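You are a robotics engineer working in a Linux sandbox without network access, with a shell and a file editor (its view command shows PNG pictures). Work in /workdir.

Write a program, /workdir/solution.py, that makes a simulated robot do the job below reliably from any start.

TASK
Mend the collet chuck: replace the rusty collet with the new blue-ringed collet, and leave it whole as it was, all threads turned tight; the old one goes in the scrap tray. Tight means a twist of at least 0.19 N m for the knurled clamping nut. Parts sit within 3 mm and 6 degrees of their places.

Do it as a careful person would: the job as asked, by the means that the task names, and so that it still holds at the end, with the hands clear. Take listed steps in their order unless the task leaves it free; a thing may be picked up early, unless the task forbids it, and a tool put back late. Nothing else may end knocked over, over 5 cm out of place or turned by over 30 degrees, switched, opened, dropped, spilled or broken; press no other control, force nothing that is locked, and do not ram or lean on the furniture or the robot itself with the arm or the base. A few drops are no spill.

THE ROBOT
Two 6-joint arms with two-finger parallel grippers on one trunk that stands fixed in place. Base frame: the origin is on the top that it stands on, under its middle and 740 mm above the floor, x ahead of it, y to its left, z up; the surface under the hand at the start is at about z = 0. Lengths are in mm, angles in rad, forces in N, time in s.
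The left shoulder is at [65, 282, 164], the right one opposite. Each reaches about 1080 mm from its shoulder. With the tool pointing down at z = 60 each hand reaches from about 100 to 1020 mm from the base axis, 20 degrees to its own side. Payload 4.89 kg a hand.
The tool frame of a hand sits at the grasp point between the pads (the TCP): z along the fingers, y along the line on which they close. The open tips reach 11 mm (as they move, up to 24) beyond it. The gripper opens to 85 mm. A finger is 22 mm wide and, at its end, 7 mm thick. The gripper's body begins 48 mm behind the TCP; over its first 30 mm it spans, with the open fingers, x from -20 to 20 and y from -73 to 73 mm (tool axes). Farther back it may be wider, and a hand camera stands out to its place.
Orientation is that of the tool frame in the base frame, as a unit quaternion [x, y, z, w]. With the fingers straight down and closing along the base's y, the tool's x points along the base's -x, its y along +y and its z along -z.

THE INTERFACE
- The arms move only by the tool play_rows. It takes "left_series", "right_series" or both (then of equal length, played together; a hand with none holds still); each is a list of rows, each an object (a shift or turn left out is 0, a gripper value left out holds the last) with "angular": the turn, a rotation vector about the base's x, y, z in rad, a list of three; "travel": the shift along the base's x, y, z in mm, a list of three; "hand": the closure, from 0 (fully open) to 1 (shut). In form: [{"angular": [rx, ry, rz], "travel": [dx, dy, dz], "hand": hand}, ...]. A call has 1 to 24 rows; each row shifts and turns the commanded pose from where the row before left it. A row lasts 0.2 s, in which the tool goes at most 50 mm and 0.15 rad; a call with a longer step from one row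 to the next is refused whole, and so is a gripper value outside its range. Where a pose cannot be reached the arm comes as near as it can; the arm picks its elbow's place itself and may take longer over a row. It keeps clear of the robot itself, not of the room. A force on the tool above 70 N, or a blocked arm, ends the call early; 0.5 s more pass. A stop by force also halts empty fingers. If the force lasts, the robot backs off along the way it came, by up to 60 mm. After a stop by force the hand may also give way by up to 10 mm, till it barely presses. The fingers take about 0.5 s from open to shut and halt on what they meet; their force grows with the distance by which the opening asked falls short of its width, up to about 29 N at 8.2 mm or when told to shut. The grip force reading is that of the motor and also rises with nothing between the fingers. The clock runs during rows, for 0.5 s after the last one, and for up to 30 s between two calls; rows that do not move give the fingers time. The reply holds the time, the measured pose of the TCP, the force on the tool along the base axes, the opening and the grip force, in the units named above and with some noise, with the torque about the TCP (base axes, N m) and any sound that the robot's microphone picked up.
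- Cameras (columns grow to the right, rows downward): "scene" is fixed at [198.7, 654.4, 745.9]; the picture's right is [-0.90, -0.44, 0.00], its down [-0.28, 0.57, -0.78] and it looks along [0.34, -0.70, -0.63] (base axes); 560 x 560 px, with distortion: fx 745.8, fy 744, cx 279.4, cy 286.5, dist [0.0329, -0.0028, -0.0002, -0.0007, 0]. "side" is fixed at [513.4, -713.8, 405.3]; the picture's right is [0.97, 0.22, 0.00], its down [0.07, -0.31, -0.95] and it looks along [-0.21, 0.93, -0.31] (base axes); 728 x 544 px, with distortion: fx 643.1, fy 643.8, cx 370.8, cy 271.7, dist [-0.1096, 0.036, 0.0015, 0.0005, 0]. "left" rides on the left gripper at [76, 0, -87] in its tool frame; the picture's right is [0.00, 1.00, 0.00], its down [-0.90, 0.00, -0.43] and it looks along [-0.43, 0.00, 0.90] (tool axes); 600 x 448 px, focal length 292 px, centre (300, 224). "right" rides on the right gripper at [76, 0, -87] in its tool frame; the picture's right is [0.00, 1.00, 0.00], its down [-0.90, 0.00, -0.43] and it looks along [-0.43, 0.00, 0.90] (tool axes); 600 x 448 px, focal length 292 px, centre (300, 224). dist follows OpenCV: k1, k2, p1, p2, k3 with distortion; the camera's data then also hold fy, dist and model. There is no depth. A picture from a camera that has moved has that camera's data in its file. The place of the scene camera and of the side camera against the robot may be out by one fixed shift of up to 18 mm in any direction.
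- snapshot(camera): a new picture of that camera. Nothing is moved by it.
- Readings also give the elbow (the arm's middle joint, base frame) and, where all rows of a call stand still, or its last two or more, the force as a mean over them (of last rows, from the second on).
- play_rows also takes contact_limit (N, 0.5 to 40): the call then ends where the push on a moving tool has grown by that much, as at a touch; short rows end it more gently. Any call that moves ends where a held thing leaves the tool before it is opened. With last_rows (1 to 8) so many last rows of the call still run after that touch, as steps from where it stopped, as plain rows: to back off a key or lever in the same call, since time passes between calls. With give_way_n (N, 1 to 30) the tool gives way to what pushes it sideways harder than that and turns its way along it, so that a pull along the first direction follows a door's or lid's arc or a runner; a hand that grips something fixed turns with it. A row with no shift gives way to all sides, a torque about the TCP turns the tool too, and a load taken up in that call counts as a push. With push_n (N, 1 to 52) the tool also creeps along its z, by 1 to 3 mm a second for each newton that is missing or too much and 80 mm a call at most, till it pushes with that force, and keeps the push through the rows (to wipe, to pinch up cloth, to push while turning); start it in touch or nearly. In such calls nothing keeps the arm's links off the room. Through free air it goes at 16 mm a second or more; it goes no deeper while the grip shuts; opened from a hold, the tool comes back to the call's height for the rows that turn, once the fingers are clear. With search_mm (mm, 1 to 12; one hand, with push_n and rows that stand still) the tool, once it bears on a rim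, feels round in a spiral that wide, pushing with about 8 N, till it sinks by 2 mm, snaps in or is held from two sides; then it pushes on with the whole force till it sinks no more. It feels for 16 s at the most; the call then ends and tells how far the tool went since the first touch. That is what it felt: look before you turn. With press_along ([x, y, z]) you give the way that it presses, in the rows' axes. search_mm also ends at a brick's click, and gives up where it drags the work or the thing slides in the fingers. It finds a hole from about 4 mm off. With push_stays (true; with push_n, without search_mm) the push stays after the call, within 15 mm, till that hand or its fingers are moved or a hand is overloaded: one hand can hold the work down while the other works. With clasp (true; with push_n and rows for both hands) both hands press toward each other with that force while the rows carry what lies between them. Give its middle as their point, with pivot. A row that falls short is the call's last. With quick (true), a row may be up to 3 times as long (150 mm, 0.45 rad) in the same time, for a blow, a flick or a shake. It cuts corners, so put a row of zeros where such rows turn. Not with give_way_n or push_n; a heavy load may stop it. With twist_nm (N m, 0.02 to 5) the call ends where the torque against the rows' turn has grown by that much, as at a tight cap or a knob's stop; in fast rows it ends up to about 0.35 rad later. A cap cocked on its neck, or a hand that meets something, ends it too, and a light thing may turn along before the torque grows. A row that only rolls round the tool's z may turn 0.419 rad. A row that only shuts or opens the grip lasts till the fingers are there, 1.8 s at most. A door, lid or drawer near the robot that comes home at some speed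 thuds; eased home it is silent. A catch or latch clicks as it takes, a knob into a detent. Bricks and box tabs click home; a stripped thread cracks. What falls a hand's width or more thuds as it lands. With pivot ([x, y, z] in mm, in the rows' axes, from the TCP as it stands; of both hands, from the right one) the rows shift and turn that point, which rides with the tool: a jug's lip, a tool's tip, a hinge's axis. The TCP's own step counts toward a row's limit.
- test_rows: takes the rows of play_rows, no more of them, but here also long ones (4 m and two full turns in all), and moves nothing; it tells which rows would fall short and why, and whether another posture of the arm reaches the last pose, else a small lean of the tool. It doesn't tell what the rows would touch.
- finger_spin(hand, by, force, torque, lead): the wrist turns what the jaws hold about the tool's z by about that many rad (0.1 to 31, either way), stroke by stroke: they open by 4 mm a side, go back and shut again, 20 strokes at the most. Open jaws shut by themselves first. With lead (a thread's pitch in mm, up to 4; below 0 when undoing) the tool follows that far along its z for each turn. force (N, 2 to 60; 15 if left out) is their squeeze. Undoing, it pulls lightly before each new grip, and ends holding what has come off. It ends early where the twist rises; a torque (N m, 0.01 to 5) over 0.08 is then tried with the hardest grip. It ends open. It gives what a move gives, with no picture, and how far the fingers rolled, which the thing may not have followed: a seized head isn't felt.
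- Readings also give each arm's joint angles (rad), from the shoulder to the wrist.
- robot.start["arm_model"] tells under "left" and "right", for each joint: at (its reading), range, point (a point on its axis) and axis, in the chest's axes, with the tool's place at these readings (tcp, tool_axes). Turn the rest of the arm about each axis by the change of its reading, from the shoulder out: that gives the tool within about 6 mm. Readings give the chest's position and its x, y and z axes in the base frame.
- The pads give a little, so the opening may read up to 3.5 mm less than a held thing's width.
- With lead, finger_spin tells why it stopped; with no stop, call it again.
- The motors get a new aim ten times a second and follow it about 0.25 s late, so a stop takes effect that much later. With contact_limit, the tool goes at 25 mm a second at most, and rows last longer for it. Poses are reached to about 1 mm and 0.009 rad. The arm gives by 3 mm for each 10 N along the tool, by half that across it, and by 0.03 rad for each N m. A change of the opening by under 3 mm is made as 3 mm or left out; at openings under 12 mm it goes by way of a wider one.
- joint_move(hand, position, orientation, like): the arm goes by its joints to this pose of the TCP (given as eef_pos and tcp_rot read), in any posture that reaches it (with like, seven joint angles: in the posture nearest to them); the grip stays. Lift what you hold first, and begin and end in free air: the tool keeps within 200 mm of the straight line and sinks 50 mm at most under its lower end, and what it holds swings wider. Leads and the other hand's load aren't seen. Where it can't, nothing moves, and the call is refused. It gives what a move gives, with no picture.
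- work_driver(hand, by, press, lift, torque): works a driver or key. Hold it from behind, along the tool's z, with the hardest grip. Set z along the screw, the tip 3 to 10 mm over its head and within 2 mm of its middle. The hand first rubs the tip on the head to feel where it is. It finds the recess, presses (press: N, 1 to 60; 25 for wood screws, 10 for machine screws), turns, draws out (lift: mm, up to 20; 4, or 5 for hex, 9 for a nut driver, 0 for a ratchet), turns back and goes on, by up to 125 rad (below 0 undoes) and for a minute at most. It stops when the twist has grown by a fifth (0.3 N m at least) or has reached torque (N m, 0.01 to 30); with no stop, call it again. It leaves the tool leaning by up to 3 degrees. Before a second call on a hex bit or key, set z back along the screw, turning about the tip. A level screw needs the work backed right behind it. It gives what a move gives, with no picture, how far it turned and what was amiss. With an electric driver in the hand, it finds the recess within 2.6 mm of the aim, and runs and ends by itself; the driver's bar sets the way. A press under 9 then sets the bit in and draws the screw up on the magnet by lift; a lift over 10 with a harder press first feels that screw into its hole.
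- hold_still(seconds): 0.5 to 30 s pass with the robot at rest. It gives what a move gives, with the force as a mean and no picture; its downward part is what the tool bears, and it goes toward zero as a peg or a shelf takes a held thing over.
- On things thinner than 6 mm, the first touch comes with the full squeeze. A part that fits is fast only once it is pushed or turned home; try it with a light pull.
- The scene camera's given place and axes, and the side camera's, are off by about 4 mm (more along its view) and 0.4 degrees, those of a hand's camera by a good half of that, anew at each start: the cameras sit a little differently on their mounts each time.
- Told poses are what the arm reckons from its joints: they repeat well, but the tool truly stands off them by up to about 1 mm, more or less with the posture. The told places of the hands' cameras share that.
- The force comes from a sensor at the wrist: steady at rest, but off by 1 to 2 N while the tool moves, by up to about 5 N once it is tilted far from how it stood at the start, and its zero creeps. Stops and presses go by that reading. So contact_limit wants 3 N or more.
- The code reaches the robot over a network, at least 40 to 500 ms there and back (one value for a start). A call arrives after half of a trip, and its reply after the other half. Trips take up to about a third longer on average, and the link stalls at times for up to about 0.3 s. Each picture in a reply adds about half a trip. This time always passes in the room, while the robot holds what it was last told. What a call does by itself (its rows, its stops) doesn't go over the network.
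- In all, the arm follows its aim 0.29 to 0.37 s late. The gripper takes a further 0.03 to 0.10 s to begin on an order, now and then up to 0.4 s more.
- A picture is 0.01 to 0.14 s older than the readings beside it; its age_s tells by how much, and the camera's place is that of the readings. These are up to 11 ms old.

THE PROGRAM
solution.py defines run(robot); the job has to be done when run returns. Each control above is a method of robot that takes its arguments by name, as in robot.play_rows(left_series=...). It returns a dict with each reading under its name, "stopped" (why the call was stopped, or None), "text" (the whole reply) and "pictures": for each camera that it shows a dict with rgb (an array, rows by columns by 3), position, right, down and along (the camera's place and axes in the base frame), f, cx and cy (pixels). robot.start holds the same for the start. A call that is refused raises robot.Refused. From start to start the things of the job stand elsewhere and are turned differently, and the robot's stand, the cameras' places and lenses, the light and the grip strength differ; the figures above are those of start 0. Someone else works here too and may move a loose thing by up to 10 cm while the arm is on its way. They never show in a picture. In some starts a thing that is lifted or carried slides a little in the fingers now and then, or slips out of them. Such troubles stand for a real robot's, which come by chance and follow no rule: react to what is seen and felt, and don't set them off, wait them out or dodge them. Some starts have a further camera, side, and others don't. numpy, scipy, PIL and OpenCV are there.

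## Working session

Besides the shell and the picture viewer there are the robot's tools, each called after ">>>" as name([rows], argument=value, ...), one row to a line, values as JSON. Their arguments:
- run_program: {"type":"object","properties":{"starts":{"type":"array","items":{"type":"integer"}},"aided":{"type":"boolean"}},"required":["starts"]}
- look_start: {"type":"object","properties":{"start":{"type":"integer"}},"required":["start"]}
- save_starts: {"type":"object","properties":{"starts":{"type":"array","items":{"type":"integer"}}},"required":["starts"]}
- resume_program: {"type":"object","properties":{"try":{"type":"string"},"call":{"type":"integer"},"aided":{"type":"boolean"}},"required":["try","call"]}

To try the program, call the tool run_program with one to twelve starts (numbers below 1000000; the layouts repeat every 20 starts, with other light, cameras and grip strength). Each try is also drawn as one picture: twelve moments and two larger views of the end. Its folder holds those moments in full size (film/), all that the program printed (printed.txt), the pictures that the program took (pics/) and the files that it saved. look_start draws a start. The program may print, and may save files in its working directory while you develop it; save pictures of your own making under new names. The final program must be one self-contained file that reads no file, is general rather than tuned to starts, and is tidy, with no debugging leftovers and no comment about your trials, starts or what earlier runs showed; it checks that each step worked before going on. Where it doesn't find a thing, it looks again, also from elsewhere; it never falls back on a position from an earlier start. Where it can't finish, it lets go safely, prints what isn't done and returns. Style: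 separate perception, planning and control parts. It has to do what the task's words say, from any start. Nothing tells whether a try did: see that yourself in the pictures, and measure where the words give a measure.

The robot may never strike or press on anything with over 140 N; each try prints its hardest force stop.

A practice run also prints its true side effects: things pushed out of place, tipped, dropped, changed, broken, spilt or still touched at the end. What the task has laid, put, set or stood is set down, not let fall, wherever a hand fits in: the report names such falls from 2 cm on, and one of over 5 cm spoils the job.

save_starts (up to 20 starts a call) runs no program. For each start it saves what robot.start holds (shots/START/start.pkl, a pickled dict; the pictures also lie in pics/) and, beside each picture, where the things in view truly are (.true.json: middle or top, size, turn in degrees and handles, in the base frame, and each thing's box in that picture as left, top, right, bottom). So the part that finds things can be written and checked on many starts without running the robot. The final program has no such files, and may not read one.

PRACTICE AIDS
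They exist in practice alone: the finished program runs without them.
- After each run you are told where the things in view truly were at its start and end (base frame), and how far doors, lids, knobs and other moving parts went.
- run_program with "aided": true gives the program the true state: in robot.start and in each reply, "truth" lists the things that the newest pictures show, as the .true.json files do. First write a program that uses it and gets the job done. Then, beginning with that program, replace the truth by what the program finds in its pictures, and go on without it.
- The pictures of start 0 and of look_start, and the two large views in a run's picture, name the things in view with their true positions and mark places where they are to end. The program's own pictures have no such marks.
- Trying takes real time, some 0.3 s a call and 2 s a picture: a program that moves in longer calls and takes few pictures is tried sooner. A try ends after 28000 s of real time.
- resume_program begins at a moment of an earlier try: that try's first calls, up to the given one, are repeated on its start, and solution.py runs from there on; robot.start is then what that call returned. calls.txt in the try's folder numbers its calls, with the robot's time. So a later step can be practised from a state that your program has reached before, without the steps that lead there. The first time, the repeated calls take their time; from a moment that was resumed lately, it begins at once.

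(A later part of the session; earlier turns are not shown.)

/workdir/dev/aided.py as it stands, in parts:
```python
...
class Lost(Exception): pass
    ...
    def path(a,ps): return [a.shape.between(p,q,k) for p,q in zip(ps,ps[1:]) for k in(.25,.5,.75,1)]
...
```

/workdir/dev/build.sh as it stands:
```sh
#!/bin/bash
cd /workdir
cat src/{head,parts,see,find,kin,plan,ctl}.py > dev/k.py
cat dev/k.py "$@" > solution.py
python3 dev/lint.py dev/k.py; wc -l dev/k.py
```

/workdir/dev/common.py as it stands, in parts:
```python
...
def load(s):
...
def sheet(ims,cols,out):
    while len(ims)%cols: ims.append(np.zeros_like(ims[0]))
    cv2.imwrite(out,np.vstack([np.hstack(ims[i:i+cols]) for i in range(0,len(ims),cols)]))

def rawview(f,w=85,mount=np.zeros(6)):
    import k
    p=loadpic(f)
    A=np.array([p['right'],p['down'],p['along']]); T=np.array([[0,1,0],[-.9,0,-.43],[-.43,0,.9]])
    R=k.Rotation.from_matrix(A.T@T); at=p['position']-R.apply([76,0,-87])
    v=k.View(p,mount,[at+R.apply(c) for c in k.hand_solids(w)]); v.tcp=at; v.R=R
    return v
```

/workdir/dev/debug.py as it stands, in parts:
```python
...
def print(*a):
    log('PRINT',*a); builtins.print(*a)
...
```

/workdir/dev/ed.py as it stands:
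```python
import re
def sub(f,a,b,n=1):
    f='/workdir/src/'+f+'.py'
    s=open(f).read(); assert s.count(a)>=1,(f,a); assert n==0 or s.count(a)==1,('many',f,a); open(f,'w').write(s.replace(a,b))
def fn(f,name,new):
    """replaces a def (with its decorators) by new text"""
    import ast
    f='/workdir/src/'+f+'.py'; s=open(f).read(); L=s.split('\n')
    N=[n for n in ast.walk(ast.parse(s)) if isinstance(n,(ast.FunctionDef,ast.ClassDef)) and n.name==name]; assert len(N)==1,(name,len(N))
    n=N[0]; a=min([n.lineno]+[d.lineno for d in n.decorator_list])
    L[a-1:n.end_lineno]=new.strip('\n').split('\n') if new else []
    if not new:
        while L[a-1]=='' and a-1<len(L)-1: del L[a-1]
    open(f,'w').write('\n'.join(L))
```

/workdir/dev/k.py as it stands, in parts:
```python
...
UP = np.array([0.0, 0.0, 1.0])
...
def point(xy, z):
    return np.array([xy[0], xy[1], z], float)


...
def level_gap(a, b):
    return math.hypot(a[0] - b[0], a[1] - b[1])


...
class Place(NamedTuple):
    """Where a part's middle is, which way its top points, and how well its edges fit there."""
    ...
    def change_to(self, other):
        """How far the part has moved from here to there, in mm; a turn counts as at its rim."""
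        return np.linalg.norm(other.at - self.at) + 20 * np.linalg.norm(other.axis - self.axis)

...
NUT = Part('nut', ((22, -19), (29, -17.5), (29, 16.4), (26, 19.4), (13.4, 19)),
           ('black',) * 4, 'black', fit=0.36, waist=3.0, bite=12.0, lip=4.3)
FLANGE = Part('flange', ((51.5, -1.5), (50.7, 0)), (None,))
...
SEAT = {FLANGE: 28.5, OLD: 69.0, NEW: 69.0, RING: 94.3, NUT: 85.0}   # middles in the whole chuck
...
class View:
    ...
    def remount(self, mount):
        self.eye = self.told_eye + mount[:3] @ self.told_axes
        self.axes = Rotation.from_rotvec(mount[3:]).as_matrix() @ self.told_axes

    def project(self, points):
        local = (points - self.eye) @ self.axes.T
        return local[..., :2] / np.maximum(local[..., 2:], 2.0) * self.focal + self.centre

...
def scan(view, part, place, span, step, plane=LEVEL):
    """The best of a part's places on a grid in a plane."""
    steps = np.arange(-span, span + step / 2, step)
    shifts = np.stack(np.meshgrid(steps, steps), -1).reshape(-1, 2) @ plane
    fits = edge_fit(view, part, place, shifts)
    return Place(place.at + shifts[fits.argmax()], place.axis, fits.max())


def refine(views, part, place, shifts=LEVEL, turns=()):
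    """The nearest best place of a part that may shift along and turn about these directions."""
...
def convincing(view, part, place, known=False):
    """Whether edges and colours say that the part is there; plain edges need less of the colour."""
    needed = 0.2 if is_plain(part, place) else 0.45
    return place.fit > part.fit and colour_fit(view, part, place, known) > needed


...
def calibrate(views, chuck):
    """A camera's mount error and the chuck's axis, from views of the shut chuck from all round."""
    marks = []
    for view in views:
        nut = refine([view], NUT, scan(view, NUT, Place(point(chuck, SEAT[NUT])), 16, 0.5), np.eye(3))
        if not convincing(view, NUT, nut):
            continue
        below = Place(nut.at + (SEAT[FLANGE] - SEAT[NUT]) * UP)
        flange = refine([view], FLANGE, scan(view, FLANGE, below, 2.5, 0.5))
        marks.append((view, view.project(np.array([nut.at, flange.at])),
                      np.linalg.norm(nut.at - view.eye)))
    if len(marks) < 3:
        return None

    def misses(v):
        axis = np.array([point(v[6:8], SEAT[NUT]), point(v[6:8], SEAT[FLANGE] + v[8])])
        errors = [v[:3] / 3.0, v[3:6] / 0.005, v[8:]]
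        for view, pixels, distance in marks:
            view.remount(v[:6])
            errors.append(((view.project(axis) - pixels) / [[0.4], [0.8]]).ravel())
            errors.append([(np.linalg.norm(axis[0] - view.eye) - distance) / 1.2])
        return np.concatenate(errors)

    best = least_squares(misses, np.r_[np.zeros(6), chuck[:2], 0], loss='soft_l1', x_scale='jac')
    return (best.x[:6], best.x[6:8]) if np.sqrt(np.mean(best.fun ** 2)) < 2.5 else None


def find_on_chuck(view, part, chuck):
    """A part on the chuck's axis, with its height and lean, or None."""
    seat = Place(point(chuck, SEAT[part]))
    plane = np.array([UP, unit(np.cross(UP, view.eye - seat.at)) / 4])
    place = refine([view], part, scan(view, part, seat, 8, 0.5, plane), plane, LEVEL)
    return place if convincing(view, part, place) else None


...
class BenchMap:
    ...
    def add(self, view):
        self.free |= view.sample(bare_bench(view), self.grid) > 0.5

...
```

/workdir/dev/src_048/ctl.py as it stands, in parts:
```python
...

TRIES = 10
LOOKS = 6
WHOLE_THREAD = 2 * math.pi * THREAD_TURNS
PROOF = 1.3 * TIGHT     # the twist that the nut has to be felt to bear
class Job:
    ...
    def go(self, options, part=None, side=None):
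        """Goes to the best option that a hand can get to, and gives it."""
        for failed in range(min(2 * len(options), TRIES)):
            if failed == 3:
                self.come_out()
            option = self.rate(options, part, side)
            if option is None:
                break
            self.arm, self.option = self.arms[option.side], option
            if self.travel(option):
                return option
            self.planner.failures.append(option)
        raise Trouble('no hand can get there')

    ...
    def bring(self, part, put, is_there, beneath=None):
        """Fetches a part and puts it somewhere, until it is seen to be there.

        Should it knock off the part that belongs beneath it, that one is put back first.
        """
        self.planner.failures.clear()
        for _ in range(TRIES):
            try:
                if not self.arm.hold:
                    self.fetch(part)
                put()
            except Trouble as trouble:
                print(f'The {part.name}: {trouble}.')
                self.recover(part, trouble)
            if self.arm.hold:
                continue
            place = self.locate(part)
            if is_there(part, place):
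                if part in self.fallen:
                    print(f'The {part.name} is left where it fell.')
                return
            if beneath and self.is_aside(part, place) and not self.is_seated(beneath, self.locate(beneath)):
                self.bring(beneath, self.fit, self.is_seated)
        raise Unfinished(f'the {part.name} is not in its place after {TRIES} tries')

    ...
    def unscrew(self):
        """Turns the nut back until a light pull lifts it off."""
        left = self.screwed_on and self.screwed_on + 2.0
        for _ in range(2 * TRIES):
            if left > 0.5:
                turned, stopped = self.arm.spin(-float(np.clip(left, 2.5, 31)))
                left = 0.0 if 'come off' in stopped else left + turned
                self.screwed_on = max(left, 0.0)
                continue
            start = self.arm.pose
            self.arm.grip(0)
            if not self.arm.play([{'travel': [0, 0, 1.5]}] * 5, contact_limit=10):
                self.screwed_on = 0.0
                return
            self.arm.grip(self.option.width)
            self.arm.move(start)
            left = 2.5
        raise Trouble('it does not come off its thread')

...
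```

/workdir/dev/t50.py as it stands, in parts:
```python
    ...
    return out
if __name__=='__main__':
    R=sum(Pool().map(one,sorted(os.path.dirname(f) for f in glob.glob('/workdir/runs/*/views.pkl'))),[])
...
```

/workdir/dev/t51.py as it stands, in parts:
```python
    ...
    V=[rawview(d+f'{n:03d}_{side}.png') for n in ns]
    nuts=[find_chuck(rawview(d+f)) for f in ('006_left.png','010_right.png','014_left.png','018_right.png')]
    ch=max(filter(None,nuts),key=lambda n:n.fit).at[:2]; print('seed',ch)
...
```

```bash
cd /workdir/dev; cp k.py k_old.py; python3 - <<'EOF'
from ed import *
fn('find','calibrate','''def calibrate(views, chuck):
    """A camera's mount error and the chuck's axis, from views of the shut chuck from all round.

    Gives None unless the views, corrected by it, agree on where the nut is.
    """
    marks = []
    for view in views:
        seat = point(chuck, SEAT[NUT])
        guesses = [scan(view, NUT, Place(seat + depth * view.axes[2]), 16, 0.5) for depth in range(-12, 13, 3)]
        nut = refine([view], NUT, max(guesses, key=lambda p: p.fit), np.eye(3))
        if not convincing(view, NUT, nut):
            continue
        below = Place(nut.at + (SEAT[FLANGE] - SEAT[NUT]) * UP)
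        flange = refine([view], FLANGE, scan(view, FLANGE, below, 2.5, 0.5))
        marks.append((view, view.project(np.array([nut.at, flange.at])),
                      np.linalg.norm(nut.at - view.eye)))
    if len(marks) < 3:
        return None

    def misses(v):
        axis = np.array([point(v[6:8], SEAT[NUT]), point(v[6:8], SEAT[FLANGE] + v[8])])
        errors = [v[:3] / 3.0, v[3:6] / 0.005, v[8:]]
        for view, pixels, distance in marks:
            view.remount(v[:6])
            errors.append(((view.project(axis) - pixels) / [[0.4], [0.8]]).ravel())
            errors.append([(np.linalg.norm(axis[0] - view.eye) - distance) / 1.2])
        return np.concatenate(errors)

    best = least_squares(misses, np.r_[np.zeros(6), chuck[:2], 0], loss='soft_l1', x_scale='jac')
    calibrate.info=(len(marks),np.sqrt(np.mean(best.fun ** 2)),np.sqrt(np.mean(best.fun[7:] ** 2)))
    return (best.x[:6], best.x[6:8]) if np.sqrt(np.mean(best.fun ** 2)) < 2.5 else None
''')
EOF
cd ..; dev/build.sh; cp dev/final_048.py solution.py; cd dev; sed -i 's/^    return (best.x\[:6\], best.x\[6:8\]) if/    calibrate.info=(len(marks),np.sqrt(np.mean(best.fun ** 2)),np.sqrt(np.mean(best.fun[7:] ** 2)))\n&/' k_old.py
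cat > t52.py <<'EOF'
import k,k_old,glob,os,json,numpy as np,pickle,time
from common import *
from multiprocessing import Pool
def sets():
    seen=set()
    for d in sorted(glob.glob('/workdir/runs/0*'),reverse=True):
        s=int(d.split('start')[1])
        if s in seen: continue
        F=[f for f in sorted(glob.glob(d+'/pics/0[0-9][0-9]_*.png')) if 18<int(os.path.basename(f)[:3])<90 and f.split('_')[-1] in('left.png','right.png')]
        if len(F)<8: continue
        T=load(s%20)[1]; c=np.array(next(t for n,t in T.items() if 'nut' in n)['centre'][:2],float) if any('nut' in n for n in T) else None
        if c is None: continue
        for side in ('left','right'):
            G=[]
            for f in F:
                if side in f:
                    v=rawview(f)
                    if k.level_gap(v.tcp,c)<25 and min(abs(v.tcp[2]-z) for z in (190,135,122))<2: G.append(f); seed=v.tcp[:2]
            if len(G)>=4: seen.add(s); yield s,side,G[:4],seed,c
def one(a):
    s,side,G,seed,c=a; out={}
    for name,mod in (('old',k_old),('new',k)):
        V=[rawview(f) for f in G]; mod.calibrate.info=None; t=time.process_time()
        r=mod.calibrate(V,seed); t=time.process_time()-t
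        chk=[]
        if r:
            for v in V:
                v.remount(r[0]); p=k.find_on_chuck(v,k.NUT,r[1]); chk.append(p and (round(k.Place(k.point(r[1],85)).change_to(p),1),round(p.fit,2)))
        out[name]=(r,mod.calibrate.info,chk,t)
    return s,side,c,out
if __name__=='__main__':
    S=list(sets()); pickle.dump(S,open('calsets.pkl','wb')); print(len(S))
    R=Pool().map(one,S); pickle.dump(R,open('calres.pkl','wb'))
    for name in ('old','new'):
        ok=[r for r in R if r[3][name][0]]
        print(name,len(ok),'axis err',np.percentile([np.linalg.norm(r[3][name][0][1]-r[2]) for r in ok],[50,90,100]).round(2),'rms',np.percentile([r[3][name][1][1] for r in ok],[50,90,99,100]).round(2),'rms data',np.percentile([r[3][name][1][2] for r in ok],[50,90,99,100]).round(2),'mount sd',np.std([r[3][name][0][0] for r in ok],0).round(4),'mean',np.mean([r[3][name][0][0] for r in ok],0).round(4),'t',np.mean([r[3][name][3] for r in ok]))
    for s,side,c,o in R:
        if any(not o[n][0] or o[n][1][0]<4 or o[n][1][2]>0.9 or any(x is None or x[0]>2.5 for x in o[n][2]) for n in o):
            for n in o: print(s,side,n,o[n][0] and o[n][0][0].round(3).tolist(),o[n][1] and np.round(o[n][1],2).tolist(),[x and (float(x[0]),float(x[1])) for x in o[n][2]])
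EOF
time python3 t52.py
```

```text
ATTR? sum 533
1726 dev/k.py
232
old 232 axis err [0.63 1.12 2.09] rms [0.55 0.68 1.99 2.32] rms data [0.56 0.7  1.93 2.54] mount sd [1.3251e+00 1.5787e+00 2.5255e+00 3.9000e-03 2.0000e-03 8.0000e-04] mean [ 0.0832  0.4168 -0.5729 -0.0006 -0.      0.    ] t 0.4506836089698275
new 232 axis err [0.63 1.09 2.09] rms [0.55 0.66 0.73 0.82] rms data [0.56 0.67 0.75 0.87] mount sd [1.3042e+00 1.4342e+00 2.6395e+00 2.2000e-03 1.8000e-03 8.0000e-04] mean [ 8.250e-02  3.326e-01 -6.417e-01 -2.000e-04 -0.000e+00  0.000e+00] t 1.9669012947844817
148 left old [-0.98, 6.444, -0.622, -0.025, -0.0, -0.0] [3.0, 1.98, 1.92] [(5.8, 0.54), (3.0, 0.41), None, (3.6, 0.46)]
148 left new [-0.082, 1.082, -6.001, -0.001, 0.002, 0.001] [4.0, 0.58, 0.48] [(0.6, 0.62), (0.3, 0.63), (0.4, 0.63), (0.4, 0.58)]
146 left old [-0.639, 4.397, -3.045, -0.003, -0.001, -0.0] [4.0, 1.43, 1.6] [(1.0, 0.63), (0.5, 0.63), (0.5, 0.61), (1.0, 0.58)]
146 left new [-0.254, 3.912, -3.47, -0.002, 0.001, 0.0] [4.0, 0.53, 0.47] [(1.0, 0.63), (0.4, 0.66), (0.3, 0.62), (0.3, 0.6)]
137 right old [1.074, 1.391, -4.524, -0.008, -0.0, 0.0] [4.0, 1.0, 1.04] [(0.9, 0.53), (0.5, 0.6), (0.5, 0.62), (0.2, 0.58)]
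137 right new [1.052, 0.525, -5.033, -0.003, -0.0, 0.0] [4.0, 0.54, 0.48] [(0.3, 0.52), (0.4, 0.61), (0.3, 0.63), (0.3, 0.58)]
133 left old [-1.518, 1.204, -5.402, -0.001, -0.001, -0.001] [4.0, 1.43, 1.61] [(0.7, 0.56), (0.7, 0.53), (0.4, 0.57), (1.4, 0.58)]
133 left new [-1.317, 0.789, -5.634, 0.0, -0.001, -0.001] [4.0, 0.6, 0.52] [(0.9, 0.56), (0.6, 0.56), (0.2, 0.58), (0.6, 0.59)]
132 left old [-0.111, 1.497, -3.683, 0.002, -0.0, -0.0] [4.0, 1.69, 1.94] [(0.8, 0.58), (0.6, 0.59), (0.7, 0.57), (1.8, 0.51)]
132 left new [0.489, 0.853, -4.282, 0.004, 0.002, 0.001] [4.0, 0.6, 0.56] [(0.9, 0.58), (0.3, 0.61), (0.4, 0.57), (0.4, 0.54)]
131 right old [-0.598, -0.316, -5.088, -0.0, -0.002, -0.001] [4.0, 1.39, 1.56] [(0.7, 0.55), (1.5, 0.59), (0.6, 0.61), (0.4, 0.63)]
131 right new [-0.196, -0.987, -5.52, 0.002, -0.001, -0.001] [4.0, 0.7, 0.64] [(0.3, 0.56), (0.5, 0.61), (0.6, 0.64), (0.2, 0.63)]
127 right old [2.418, 1.811, -5.787, -0.002, 0.002, 0.001] [3.0, 2.0, 2.34] [(0.7, 0.53), (1.5, 0.57), (1.0, 0.62), (0.3, 0.65)]
127 right new [1.825, 1.532, -6.846, -0.002, 0.0, 0.0] [4.0, 0.65, 0.52] [(0.6, 0.54), (0.7, 0.62), (0.3, 0.62), (0.2, 0.65)]
126 left old [1.791, 7.887, -0.653, -0.042, 0.0, 0.0] [4.0, 2.32, 1.81] [(2.3, 0.49), (1.2, 0.41), (1.0, 0.39), (2.0, 0.4)]
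126 left new [1.958, -0.248, -7.928, -0.003, 0.001, 0.001] [4.0, 0.82, 0.68] [(1.3, 0.6), (0.5, 0.64), (0.1, 0.61), (0.3, 0.61)]
115 right old [0.785, -2.003, 5.568, -0.003, 0.002, 0.001] [3.0, 0.51, 0.29] [(0.4, 0.56), (0.8, 0.61), (0.1, 0.66), (0.2, 0.61)]
115 right new [0.805, -2.122, 5.692, -0.002, 0.002, 0.001] [4.0, 0.56, 0.43] [(0.4, 0.55), (0.6, 0.61), (0.1, 0.66), (0.2, 0.61)]
52 left old [-0.559, 5.475, -2.905, -0.005, -0.001, -0.0] [4.0, 1.66, 1.86] [(1.2, 0.59), (0.6, 0.56), (0.6, 0.58), (1.2, 0.59)]
52 left new [-0.101, 4.855, -3.39, -0.003, 0.001, 0.0] [4.0, 0.72, 0.68] [(1.2, 0.59), (0.5, 0.58), (0.4, 0.59), (0.3, 0.61)]
111 left old [1.687, 0.71, 4.153, -0.003, 0.002, 0.001] [3.0, 0.58, 0.55] [(0.5, 0.59), (0.2, 0.61), (0.3, 0.56), (0.7, 0.59)]
111 left new [1.943, 0.54, 4.232, -0.003, 0.002, 0.001] [4.0, 0.66, 0.65] [(0.6, 0.59), (0.4, 0.6), (0.3, 0.57), (0.4, 0.59)]
53 right old [0.605, 0.193, -4.443, 0.004, 0.002, 0.001] [4.0, 1.53, 1.74] [(1.0, 0.55), (1.2, 0.58), (0.4, 0.62), (1.1, 0.61)]
53 right new [0.168, -0.614, -5.048, 0.007, 0.0, 0.0] [4.0, 0.66, 0.57] [(0.9, 0.56), (0.2, 0.6), (0.2, 0.63), (0.6, 0.63)]
51 left old [-2.14, -0.813, -5.096, 0.002, 0.001, 0.0] [3.0, 0.63, 0.54] [(0.1, 0.6), (0.2, 0.61), (0.5, 0.57), (0.3, 0.57)]
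51 left new [-2.198, -0.671, -5.282, 0.001, 0.001, 0.0] [4.0, 0.64, 0.55] [(0.2, 0.6), (0.2, 0.61), (0.2, 0.57), (0.5, 0.57)]
49 left old [1.419, 0.47, 4.946, 0.001, 0.001, 0.001] [3.0, 0.52, 0.42] [(0.6, 0.63), (0.4, 0.63), (0.5, 0.6), (1.1, 0.59)]
49 left new [1.462, 0.343, 4.999, 0.001, 0.001, 0.001] [4.0, 0.59, 0.53] [(0.5, 0.63), (0.4, 0.64), (0.2, 0.6), (0.8, 0.59)]
4 right old [3.467, 0.993, 7.581, 0.002, 0.01, 0.003] [3.0, 2.24, 2.54] [(1.9, 0.58), (3.3, 0.56), (2.2, 0.65), (0.4, 0.62)]
4 right new [1.266, 0.66, 8.163, 0.0, 0.002, 0.001] [4.0, 0.72, 0.54] [(0.5, 0.59), (0.4, 0.63), (0.5, 0.68), (0.1, 0.64)]
real	5m42.255s
user	10m19.873s
sys	0m40.925s
```

```bash
cd /workdir/dev; python3 - <<'EOF'
from ed import *
sub('find','''    calibrate.info=(len(marks),np.sqrt(np.mean(best.fun ** 2)),np.sqrt(np.mean(best.fun[7:] ** 2)))
''','')
sub('find','''if np.sqrt(np.mean(best.fun ** 2)) < 2.5 else None''','''if np.sqrt(np.mean(best.fun ** 2)) < 1.4 else None''')
sub('ctl','''TRIES = 10
LOOKS = 6
''','''TRIES = 20
WAYS = 10
LOOKS = 6
''')
sub('ctl','range(min(2 * len(options), TRIES))','range(min(2 * len(options), WAYS))')
sub('ctl','for _ in range(2 * TRIES):','for _ in range(TRIES):')
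EOF
cd ..; grep -n "TRIES\|WAYS" src/ctl.py; dev/build.sh; cd dev
cat > t53.py <<'EOF'
import k,pickle,numpy as np
from common import *
from multiprocessing import Pool
S=pickle.load(open('calsets.pkl','rb')); R=pickle.load(open('calres.pkl','rb'))
def one(i):
    s,side,G,seed,c=S[i]; m0,ch0=R[i][3]['new'][0]; rng=np.random.default_rng(i)
    want=np.r_[rng.uniform(-5,5,2),rng.choice([-1,1])*rng.uniform(6,11),rng.normal(0,0.004,3)]
    V=[]
    for f in G:
        v=rawview(f,85,m0); v.told_axes=k.Rotation.from_rotvec(-want[3:]).as_matrix()@v.axes; v.told_eye=v.eye-want[:3]@v.told_axes; v.remount(np.zeros(6)); V.append(v)
    r=k.calibrate(V,ch0+rng.uniform(-7,7,2))
    return s,side,want[:3].round(1),r and (np.abs(r[0]-want)[:3].max().round(2),np.linalg.norm(r[1]-ch0).round(2))
if __name__=='__main__':
    O=Pool().map(one,range(0,len(S),2))
    print(len(O),'none',[o for o in O if not o[3]]); print(np.percentile([o[3] for o in O if o[3]],[50,90,100],axis=0))
EOF
time python3 t53.py; cd ..; ls runs/048_start151/pics | grep png | tr '\n' ' '; python3 dev/sheet.py 048_start151 160 200 0.6 4
```

```text
182:TRIES = 20
183:WAYS = 10
256:        for failed in range(min(2 * len(options), WAYS)):
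392:        for _ in range(TRIES):
409:        raise Unfinished(f'the {part.name} is not in its place after {TRIES} tries')
501:        for _ in range(TRIES):
ATTR? sum 532
1726 dev/k.py
116 none []
[[0.37 0.02]
 [0.67 0.04]
 [0.99 0.06]]
000_left.png 000_right.png 000_scene.png 000_side.png 006_left.png 009_right.png 013_left.png 017_right.png 025_right.png 030_right.png 036_right.png 042_right.png 053_left.png 058_left.png 064_left.png 070_left.png 077_left.png 083_left.png 086_left.png 097_left.png 104_left.png 111_left.png 113_left.png 120_left.png 126_left.png 132_left.png 134_left.png 143_left.png 149_left.png 156_left.png 158_left.png 164_left.png 171_left.png 176_left.png 182_left.png 187_left.png 189_left.png 196_left.png 202_left.png 206_left.png 208_left.png 215_left.png 221_left.png 235_left.png 7
real	2m1.053s
user	3m36.422s
sys	0m16.250s
```

View /tmp/sheet.png

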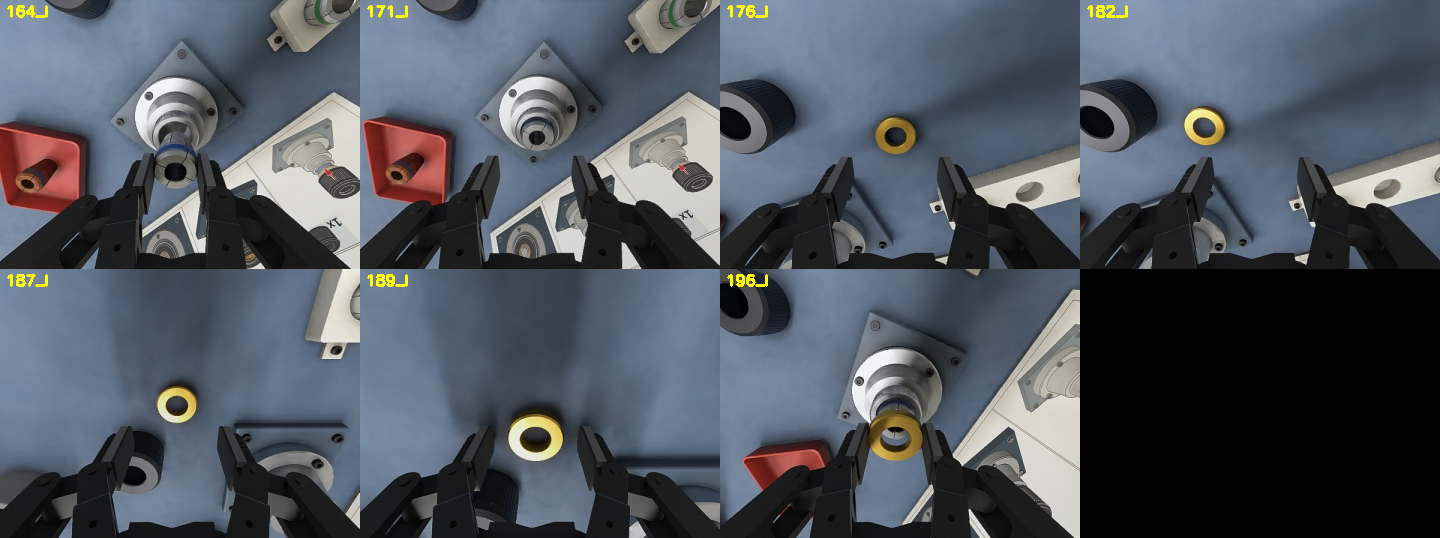

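>>> run_program(starts=[148,152,153,154,155,156,157,158,159,160,161,162])

```text
start 148: the program ran to its end; ended at 1114 s after 349 calls; force stops 0; side effects: none; picture: runs/049_start148/film.png
truly, at the start (base frame, mm): new blue-ringed collet middle [209.0, 154.0, 22.0], turned -36.0 degrees; brass thrust ring middle [320.0, -100.0, 94.0], turned -90.0 degrees; knurled clamping nut middle [320.0, -100.0, 85.0], turned -90.0 degrees; rusty collet middle [320.0, -100.0, 69.0], turned -90.0 degrees; scrap tray top [307.0, -278.0, 4.0], turned -86.0 degrees; leaflet middle [585.0, -199.0, 133.0], turned -96.0 degrees; new green-ringed collet middle [340.0, 86.0, 27.0], turned -90.0 degrees; new yellow-ringed collet middle [340.0, 214.0, 27.0], turned -90.0 degrees; scrap tray middle [307.0, -278.0, 15.0], turned -86.0 degrees
truly, at the end (base frame, mm): new blue-ringed collet middle [319.0, -100.0, 69.0], turned 145.0 degrees; brass thrust ring middle [320.0, -100.0, 94.0], turned -112.0 degrees; knurled clamping nut middle [320.0, -100.0, 85.0], turned -12.0 degrees; rusty collet middle [307.0, -279.0, 26.0], turned -112.0 degrees; scrap tray top [307.0, -278.0, 4.0], turned -86.0 degrees; scrap tray middle [307.0, -278.0, 15.0], turned -86.0 degrees; new green-ringed collet middle [340.0, 86.0, 27.0], turned -90.0 degrees; leaflet middle [585.0, -199.0, 133.0], turned -96.0 degrees; new yellow-ringed collet middle [340.0, 214.0, 27.0], turned -90.0 degrees
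Done: find the chuck, the scrap tray and the new collet.
The nut: it slipped out of the fingers.
Done: take off the nut.
Done: take off the thrust ring.
Done: put the rusty collet in the tray.
The new collet: it slipped out of the fingers.
Done: put in the new collet.
Done: put on the thrust ring.
Done: put on the nut and tighten it.
The nut bore a twist of 0.30 N m.

start 152: the program ran to its end; ended at 614 s after 214 calls; force stops 0; side effects: none; picture: runs/049_start152/film.png
truly, at the start (base frame, mm): new blue-ringed collet middle [433.0, -20.0, 22.0], turned -151.0 degrees; brass thrust ring middle [320.0, 0.0, 94.0], turned -90.0 degrees; knurled clamping nut middle [320.0, 0.0, 85.0], turned -90.0 degrees; scrap tray top [242.0, -298.0, 4.0], turned -69.0 degrees; leaflet middle [640.0, 90.0, 133.0], turned -89.0 degrees; new green-ringed collet middle [340.0, 186.0, 27.0], turned -90.0 degrees; new yellow-ringed collet middle [340.0, 314.0, 27.0], turned -90.0 degrees
truly, at the end (base frame, mm): new blue-ringed collet middle [320.0, 0.0, 69.0], turned -150.0 degrees; brass thrust ring middle [320.0, 0.0, 94.0], turned -45.0 degrees; knurled clamping nut middle [320.0, 0.0, 85.0], turned 29.0 degrees; rusty collet middle [237.0, -302.0, 26.0], turned -113.0 degrees; scrap tray top [242.0, -298.0, 4.0], turned -69.0 degrees; new yellow-ringed collet middle [340.0, 314.0, 27.0], turned -90.0 degrees; new green-ringed collet middle [340.0, 186.0, 27.0], turned -90.0 degrees; leaflet middle [640.0, 90.0, 133.0], turned -89.0 degrees
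Done: find the chuck, the scrap tray and the new collet.
Done: take off the nut.
Done: take off the thrust ring.
Done: put the rusty collet in the tray.
The new collet: it slipped out of the fingers.
Done: put in the new collet.
Done: put on the thrust ring.
Done: put on the nut and tighten it.
The nut bore a twist of 0.32 N m.

start 153: the program ran to its end; ended at 683 s after 251 calls; force stops 0; side effects: none; picture: runs/049_start153/film.png
truly, at the start (base frame, mm): new blue-ringed collet middle [136.0, 20.0, 22.0], turned -32.0 degrees; brass thrust ring middle [270.0, 0.0, 94.0], turned -90.0 degrees; knurled clamping nut middle [270.0, 0.0, 85.0], turned -90.0 degrees; rusty collet middle [270.0, 0.0, 69.0], turned -90.0 degrees; scrap tray top [408.0, -270.0, 4.0], turned -118.0 degrees; leaflet middle [447.0, 110.0, 133.0], turned -88.0 degrees; scrap tray middle [408.0, -270.0, 15.0], turned -118.0 degrees; new green-ringed collet middle [290.0, 186.0, 27.0], turned -90.0 degrees; new yellow-ringed collet middle [290.0, 314.0, 27.0], turned -90.0 degrees
truly, at the end (base frame, mm): new blue-ringed collet middle [270.0, -1.0, 69.0], turned 173.0 degrees; brass thrust ring middle [270.0, 0.0, 94.0], turned -114.0 degrees; knurled clamping nut middle [270.0, 0.0, 85.0], turned 29.0 degrees; rusty collet middle [414.0, -267.0, 26.0], turned -136.0 degrees; scrap tray top [408.0, -270.0, 4.0], turned -118.0 degrees; leaflet middle [447.0, 110.0, 133.0], turned -88.0 degrees; new green-ringed collet middle [290.0, 186.0, 27.0], turned -90.0 degrees; new yellow-ringed collet middle [290.0, 314.0, 27.0], turned -90.0 degrees; scrap tray middle [408.0, -270.0, 15.0], turned -118.0 degrees
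Done: find the chuck, the scrap tray and the new collet.
Done: take off the nut.
Done: take off the thrust ring.
Done: put the rusty collet in the tray.
The new collet: it slipped out of the fingers.
Done: put in the new collet.
Done: put on the thrust ring.
Done: put on the nut and tighten it.
The nut bore a twist of 0.37 N m.

start 154: the program ran to its end; ended at 650 s after 229 calls; force stops 0; side effects: none; picture: runs/049_start154/film.png
truly, at the start (base frame, mm): new blue-ringed collet middle [297.0, 63.0, 22.0], turned -149.0 degrees; brass thrust ring middle [220.0, -50.0, 94.0], turned -90.0 degrees; knurled clamping nut middle [220.0, -50.0, 85.0], turned -90.0 degrees; rusty collet middle [220.0, -50.0, 69.0], turned -90.0 degrees; scrap tray top [240.0, -298.0, 4.0], turned -129.0 degrees; leaflet middle [487.0, -116.0, 133.0], turned -79.0 degrees; scrap tray middle [240.0, -298.0, 15.0], turned -129.0 degrees; new green-ringed collet middle [240.0, 136.0, 27.0], turned -90.0 degrees; new yellow-ringed collet middle [240.0, 264.0, 27.0], turned -90.0 degrees
truly, at the end (base frame, mm): new blue-ringed collet middle [220.0, -50.0, 69.0], turned -172.0 degrees; brass thrust ring middle [220.0, -50.0, 94.0], turned -44.0 degrees; knurled clamping nut middle [220.0, -50.0, 85.0], turned 0.0 degrees; rusty collet middle [238.0, -300.0, 26.0], turned -113.0 degrees; scrap tray top [240.0, -298.0, 4.0], turned -129.0 degrees; new green-ringed collet middle [240.0, 136.0, 27.0], turned -90.0 degrees; leaflet middle [487.0, -116.0, 133.0], turned -79.0 degrees; scrap tray middle [240.0, -298.0, 15.0], turned -129.0 degrees; new yellow-ringed collet middle [240.0, 264.0, 27.0], turned -90.0 degrees
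Done: find the chuck, the scrap tray and the new collet.
Done: take off the nut.
Done: take off the thrust ring.
Done: put the rusty collet in the tray.
Done: put in the new collet.
Done: put on the thrust ring.
Done: put on the nut and tighten it.
The nut bore a twist of 0.49 N m.

start 155: the program ran to its end; ended at 570 s after 198 calls; force stops 0; side effects: none; picture: runs/049_start155/film.png
truly, at the start (base frame, mm): new blue-ringed collet middle [442.0, 275.0, 22.0], turned 37.0 degrees; brass thrust ring middle [320.0, 50.0, 94.0], turned -90.0 degrees; knurled clamping nut middle [320.0, 50.0, 85.0], turned -90.0 degrees; rusty collet middle [320.0, 50.0, 69.0], turned -90.0 degrees; scrap tray top [278.0, -262.0, 4.0], turned -115.0 degrees; leaflet middle [634.0, 60.0, 133.0], turned -97.0 degrees; new green-ringed collet middle [340.0, 236.0, 27.0], turned -90.0 degrees; new yellow-ringed collet middle [340.0, 364.0, 27.0], turned -90.0 degrees; scrap tray middle [278.0, -262.0, 15.0], turned -115.0 degrees
truly, at the end (base frame, mm): new blue-ringed collet middle [320.0, 50.0, 69.0], turned -8.0 degrees; brass thrust ring middle [320.0, 49.0, 94.0], turned -91.0 degrees; knurled clamping nut middle [320.0, 50.0, 85.0], turned 2.0 degrees; rusty collet middle [277.0, -259.0, 26.0], turned -113.0 degrees; scrap tray top [278.0, -262.0, 4.0], turned -115.0 degrees; new green-ringed collet middle [340.0, 236.0, 27.0], turned -90.0 degrees; leaflet middle [634.0, 60.0, 133.0], turned -97.0 degrees; new yellow-ringed collet middle [340.0, 364.0, 27.0], turned -90.0 degrees
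Done: find the chuck, the scrap tray and the new collet.
Done: take off the nut.
Done: take off the thrust ring.
Done: put the rusty collet in the tray.
Done: put in the new collet.
Done: put on the thrust ring.
Done: put on the nut and tighten it.
The nut bore a twist of 0.42 N m.

start 156: the program ran to its end; ended at 641 s after 220 calls; force stops 0; side effects: none; picture: runs/049_start156/film.png
truly, at the start (base frame, mm): new blue-ringed collet middle [238.0, 90.0, 22.0], turned 87.0 degrees; brass thrust ring middle [320.0, -100.0, 94.0], turned -90.0 degrees; knurled clamping nut middle [320.0, -100.0, 85.0], turned -90.0 degrees; rusty collet middle [320.0, -100.0, 69.0], turned -90.0 degrees; scrap tray top [448.0, -354.0, 4.0], turned -93.0 degrees; leaflet middle [547.0, -13.0, 133.0], turned -95.0 degrees; new green-ringed collet middle [340.0, 86.0, 27.0], turned -90.0 degrees; new yellow-ringed collet middle [340.0, 214.0, 27.0], turned -90.0 degrees; scrap tray middle [448.0, -354.0, 15.0], turned -93.0 degrees
truly, at the end (base frame, mm): new blue-ringed collet middle [320.0, -100.0, 69.0], turned 86.0 degrees; brass thrust ring middle [320.0, -101.0, 94.0], turned -136.0 degrees; knurled clamping nut middle [320.0, -100.0, 85.0], turned -22.0 degrees; rusty collet middle [445.0, -355.0, 26.0], turned -91.0 degrees; scrap tray top [448.0, -354.0, 4.0], turned -93.0 degrees; leaflet middle [547.0, -13.0, 133.0], turned -95.0 degrees; new green-ringed collet middle [340.0, 86.0, 27.0], turned -90.0 degrees; scrap tray middle [448.0, -354.0, 15.0], turned -93.0 degrees; new yellow-ringed collet middle [340.0, 214.0, 27.0], turned -90.0 degrees
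Done: find the chuck, the scrap tray and the new collet.
Done: take off the nut.
Done: take off the thrust ring.
Done: put the rusty collet in the tray.
Done: put in the new collet.
Done: put on the thrust ring.
Done: put on the nut and tighten it.
The nut bore a twist of 0.34 N m.

start 157: the program ran to its end; ended at 628 s after 202 calls; force stops 0; side effects: none; picture: runs/049_start157/film.png
truly, at the start (base frame, mm): new blue-ringed collet middle [232.0, -218.0, 22.0], turned -61.0 degrees; brass thrust ring middle [270.0, -100.0, 94.0], turned -90.0 degrees; knurled clamping nut middle [270.0, -100.0, 85.0], turned -90.0 degrees; rusty collet middle [270.0, -100.0, 69.0], turned -90.0 degrees; scrap tray top [293.0, -408.0, 4.0], turned -76.0 degrees; leaflet middle [502.0, -61.0, 133.0], turned -86.0 degrees; new green-ringed collet middle [290.0, 86.0, 27.0], turned -90.0 degrees; scrap tray middle [293.0, -408.0, 15.0], turned -76.0 degrees
truly, at the end (base frame, mm): new blue-ringed collet middle [270.0, -100.0, 69.0], turned -60.0 degrees; brass thrust ring middle [269.0, -100.0, 94.0], turned -90.0 degrees; knurled clamping nut middle [270.0, -100.0, 85.0], turned 2.0 degrees; rusty collet middle [291.0, -413.0, 26.0], turned -112.0 degrees; scrap tray top [293.0, -408.0, 4.0], turned -76.0 degrees; leaflet middle [502.0, -61.0, 133.0], turned -86.0 degrees; new green-ringed collet middle [290.0, 86.0, 27.0], turned -90.0 degrees
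Done: find the chuck, the scrap tray and the new collet.
Done: take off the nut.
Done: take off the thrust ring.
Done: put the rusty collet in the tray.
Done: put in the new collet.
Done: put on the thrust ring.
Done: put on the nut and tighten it.
The nut bore a twist of 0.34 N m.

start 158: the program ran to its end; ended at 617 s after 220 calls; force stops 0; side effects: none; picture: runs/049_start158/film.png
truly, at the start (base frame, mm): new blue-ringed collet middle [318.0, 142.0, 22.0], turned -70.0 degrees; brass thrust ring middle [220.0, -50.0, 94.0], turned -90.0 degrees; knurled clamping nut middle [220.0, -50.0, 85.0], turned -90.0 degrees; rusty collet middle [220.0, -50.0, 69.0], turned -90.0 degrees; scrap tray top [135.0, -244.0, 4.0], turned -94.0 degrees; leaflet middle [494.0, -35.0, 133.0], turned -94.0 degrees; new green-ringed collet middle [240.0, 136.0, 27.0], turned -90.0 degrees
truly, at the end (base frame, mm): new blue-ringed collet middle [220.0, -50.0, 69.0], turned -70.0 degrees; brass thrust ring middle [220.0, -49.0, 94.0], turned -90.0 degrees; knurled clamping nut middle [220.0, -50.0, 85.0], turned 56.0 degrees; rusty collet middle [133.0, -246.0, 26.0], turned -67.0 degrees; scrap tray top [135.0, -244.0, 4.0], turned -94.0 degrees; new green-ringed collet middle [240.0, 136.0, 27.0], turned -90.0 degrees; leaflet middle [494.0, -35.0, 133.0], turned -94.0 degrees; scrap tray middle [135.0, -244.0, 15.0], turned -94.0 degrees; new yellow-ringed collet middle [240.0, 264.0, 27.0], turned -90.0 degrees
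Done: find the chuck, the scrap tray and the new collet.
Done: take off the nut.
The thrust ring: it slipped out of the fingers.
Done: take off the thrust ring.
Done: put the rusty collet in the tray.
Done: put in the new collet.
Done: put on the thrust ring.
Done: put on the nut and tighten it.
The nut bore a twist of 0.60 N m.

start 159: the program ran to its end; ended at 596 s after 200 calls; force stops 0; side effects: none; picture: runs/049_start159/film.png
truly, at the start (base frame, mm): new blue-ringed collet middle [369.0, 231.0, 22.0], turned 138.0 degrees; brass thrust ring middle [270.0, 50.0, 94.0], turned -90.0 degrees; knurled clamping nut middle [270.0, 50.0, 85.0], turned -90.0 degrees; rusty collet middle [270.0, 50.0, 69.0], turned -90.0 degrees; scrap tray top [302.0, -173.0, 4.0], turned -125.0 degrees; masking tape middle [610.0, 570.0, 13.0], turned -72.0 degrees; leaflet middle [572.0, 118.0, 133.0], turned -81.0 degrees; new yellow-ringed collet middle [290.0, 364.0, 27.0], turned -90.0 degrees; scrap tray middle [302.0, -173.0, 15.0], turned -125.0 degrees; new green-ringed collet middle [290.0, 236.0, 27.0], turned -90.0 degrees
truly, at the end (base frame, mm): new blue-ringed collet middle [270.0, 50.0, 69.0], turned 138.0 degrees; brass thrust ring middle [270.0, 50.0, 94.0], turned -114.0 degrees; knurled clamping nut middle [270.0, 50.0, 85.0], turned 74.0 degrees; rusty collet middle [301.0, -172.0, 26.0], turned -135.0 degrees; scrap tray top [302.0, -173.0, 4.0], turned -125.0 degrees; new green-ringed collet middle [290.0, 236.0, 27.0], turned -90.0 degrees; leaflet middle [572.0, 118.0, 133.0], turned -81.0 degrees; scrap tray middle [302.0, -173.0, 15.0], turned -125.0 degrees; new yellow-ringed collet middle [290.0, 364.0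, 27.0], turned -90.0 degrees
Done: find the chuck, the scrap tray and the new collet.
Done: take off the nut.
Done: take off the thrust ring.
Done: put the rusty collet in the tray.
Done: put in the new collet.
Done: put on the thrust ring.
Done: put on the nut and tighten it.
The nut bore a twist of 0.38 N m.

start 160: the program ran to its end; ended at 572 s after 200 calls; force stops 0; side effects: none; picture: runs/049_start160/film.png
truly, at the start (base frame, mm): new blue-ringed collet middle [432.0, 78.0, 22.0], turned -166.0 degrees; brass thrust ring middle [320.0, 50.0, 94.0], turned -90.0 degrees; knurled clamping nut middle [320.0, 50.0, 85.0], turned -90.0 degrees; rusty collet middle [320.0, 50.0, 69.0], turned -90.0 degrees; scrap tray top [397.0, -104.0, 4.0], turned -79.0 degrees; leaflet middle [655.0, 150.0, 133.0], turned -98.0 degrees; new green-ringed collet middle [340.0, 236.0, 27.0], turned -90.0 degrees; new yellow-ringed collet middle [340.0, 364.0, 27.0], turned -90.0 degrees; scrap tray middle [397.0, -104.0, 15.0], turned -79.0 degrees
truly, at the end (base frame, mm): new blue-ringed collet middle [320.0, 50.0, 69.0], turned 173.0 degrees; brass thrust ring middle [320.0, 50.0, 94.0], turned -113.0 degrees; knurled clamping nut middle [320.0, 50.0, 85.0], turned -44.0 degrees; rusty collet middle [403.0, -104.0, 26.0], turned -113.0 degrees; scrap tray top [397.0, -104.0, 4.0], turned -79.0 degrees; new green-ringed collet middle [340.0, 236.0, 27.0], turned -90.0 degrees; scrap tray middle [397.0, -104.0, 15.0], turned -79.0 degrees; leaflet middle [655.0, 150.0, 133.0], turned -98.0 degrees; new yellow-ringed collet middle [340.0, 364.0, 27.0], turned -90.0 degrees
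Done: find the chuck, the scrap tray and the new collet.
Done: take off the nut.
Done: take off the thrust ring.
Done: put the rusty collet in the tray.
Done: put in the new collet.
Done: put on the thrust ring.
Done: put on the nut and tighten it.
The nut bore a twist of 0.57 N m.

start 161: the program ran to its end; ended at 650 s after 220 calls; force stops 0; side effects: none; picture: runs/049_start161/film.png
truly, at the start (base frame, mm): new blue-ringed collet middle [136.0, 147.0, 22.0], turned -158.0 degrees; brass thrust ring middle [320.0, 50.0, 94.0], turned -90.0 degrees; knurled clamping nut middle [320.0, 50.0, 85.0], turned -90.0 degrees; rusty collet middle [320.0, 50.0, 69.0], turned -90.0 degrees; scrap tray top [291.0, -218.0, 4.0], turned -118.0 degrees; leaflet middle [642.0, 38.0, 133.0], turned -86.0 degrees; new green-ringed collet middle [340.0, 236.0, 27.0], turned -90.0 degrees; new yellow-ringed collet middle [340.0, 364.0, 27.0], turned -90.0 degrees; scrap tray middle [291.0, -218.0, 15.0], turned -118.0 degrees
truly, at the end (base frame, mm): new blue-ringed collet middle [320.0, 50.0, 69.0], turned -157.0 degrees; brass thrust ring middle [320.0, 50.0, 94.0], turned -22.0 degrees; knurled clamping nut middle [320.0, 50.0, 85.0], turned 62.0 degrees; rusty collet middle [292.0, -217.0, 26.0], turned -136.0 degrees; scrap tray top [291.0, -218.0, 4.0], turned -118.0 degrees; scrap tray middle [291.0, -218.0, 15.0], turned -118.0 degrees; new green-ringed collet middle [340.0, 236.0, 27.0], turned -90.0 degrees; leaflet middle [642.0, 38.0, 133.0], turned -86.0 degrees; new yellow-ringed collet middle [340.0, 364.0, 27.0], turned -90.0 degrees
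Done: find the chuck, the scrap tray and the new collet.
Done: take off the nut.
Done: take off the thrust ring.
Done: put the rusty collet in the tray.
Done: put in the new collet.
Done: put on the thrust ring.
Done: put on the nut and tighten it.
The nut bore a twist of 0.72 N m.

start 162: the program ran to its end; ended at 622 s after 226 calls; force stops 0; side effects: none; picture: runs/049_start162/film.png
truly, at the start (base frame, mm): new blue-ringed collet middle [167.0, 64.0, 22.0], turned 103.0 degrees; brass thrust ring middle [320.0, 0.0, 94.0], turned -90.0 degrees; knurled clamping nut middle [320.0, 0.0, 85.0], turned -90.0 degrees; rusty collet middle [320.0, 0.0, 69.0], turned -90.0 degrees; scrap tray top [233.0, -177.0, 4.0], turned -133.0 degrees; leaflet middle [648.0, 111.0, 133.0], turned -100.0 degrees; new green-ringed collet middle [340.0, 186.0, 27.0], turned -90.0 degrees; new yellow-ringed collet middle [340.0, 314.0, 27.0], turned -90.0 degrees
truly, at the end (base frame, mm): new blue-ringed collet middle [320.0, 0.0, 69.0], turned 81.0 degrees; brass thrust ring middle [320.0, -1.0, 94.0], turned -90.0 degrees; knurled clamping nut middle [320.0, 0.0, 85.0], turned 1.0 degrees; rusty collet middle [232.0, -172.0, 26.0], turned -112.0 degrees; new green-ringed collet middle [340.0, 186.0, 27.0], turned -90.0 degrees; scrap tray middle [233.0, -177.0, 15.0], turned -133.0 degrees; leaflet middle [648.0, 111.0, 133.0], turned -100.0 degrees; new yellow-ringed collet middle [340.0, 314.0, 27.0], turned -90.0 degrees
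Done: find the chuck, the scrap tray and the new collet.
Done: take off the nut.
Done: take off the thrust ring.
Done: put the rusty collet in the tray.
Done: put in the new collet.
Done: put on the thrust ring.
Done: put on the nut and tighten it.
The nut bore a twist of 0.30 N m.
```

```bash
cd /workdir; cp solution.py dev/final_049.py; cp -r src dev/src_049; cmp solution.py runs/049_start162/solution.py && echo same; grep -nE "pickle|[^_.a-z]open\(|truth|debug|TODO|\.info|start [0-9]" solution.py; grep -n "print(" solution.py; awk 'length>112' solution.py | wc -l; python3 - <<'EOF'
import cv2,glob,numpy as np
ims=[]
for d in sorted(glob.glob('/workdir/runs/049_*')):
    im=cv2.imread(d+'/film.png')[600:,100:1240]; im=cv2.resize(np.hstack([im[:,20:420],im[:,590:1130]]),None,fx=.56,fy=.56,interpolation=cv2.INTER_AREA)
    cv2.putText(im,d[-3:],(4,18),0,.6,(0,0,255),2); ims.append(im)
cv2.imwrite('/tmp/sheet.png',np.vstack([np.hstack(ims[i:i+3]) for i in range(0,12,3)]))
EOF
```

```text
same
1492:                print(f'The {part.name}: {trouble}.')
1499:                    print(f'The {part.name} is left where it fell.')
1522:            print(f'The {part.name}: {further}.')
1721:            print(f'Done: {name}.')
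1723:        print(f'The nut bore a twist of {job.borne:.2f} N m.')
1725:        print(f'Stopped: {trouble}. Not done: {"; ".join(name for name, _ in steps)}.')
0
```

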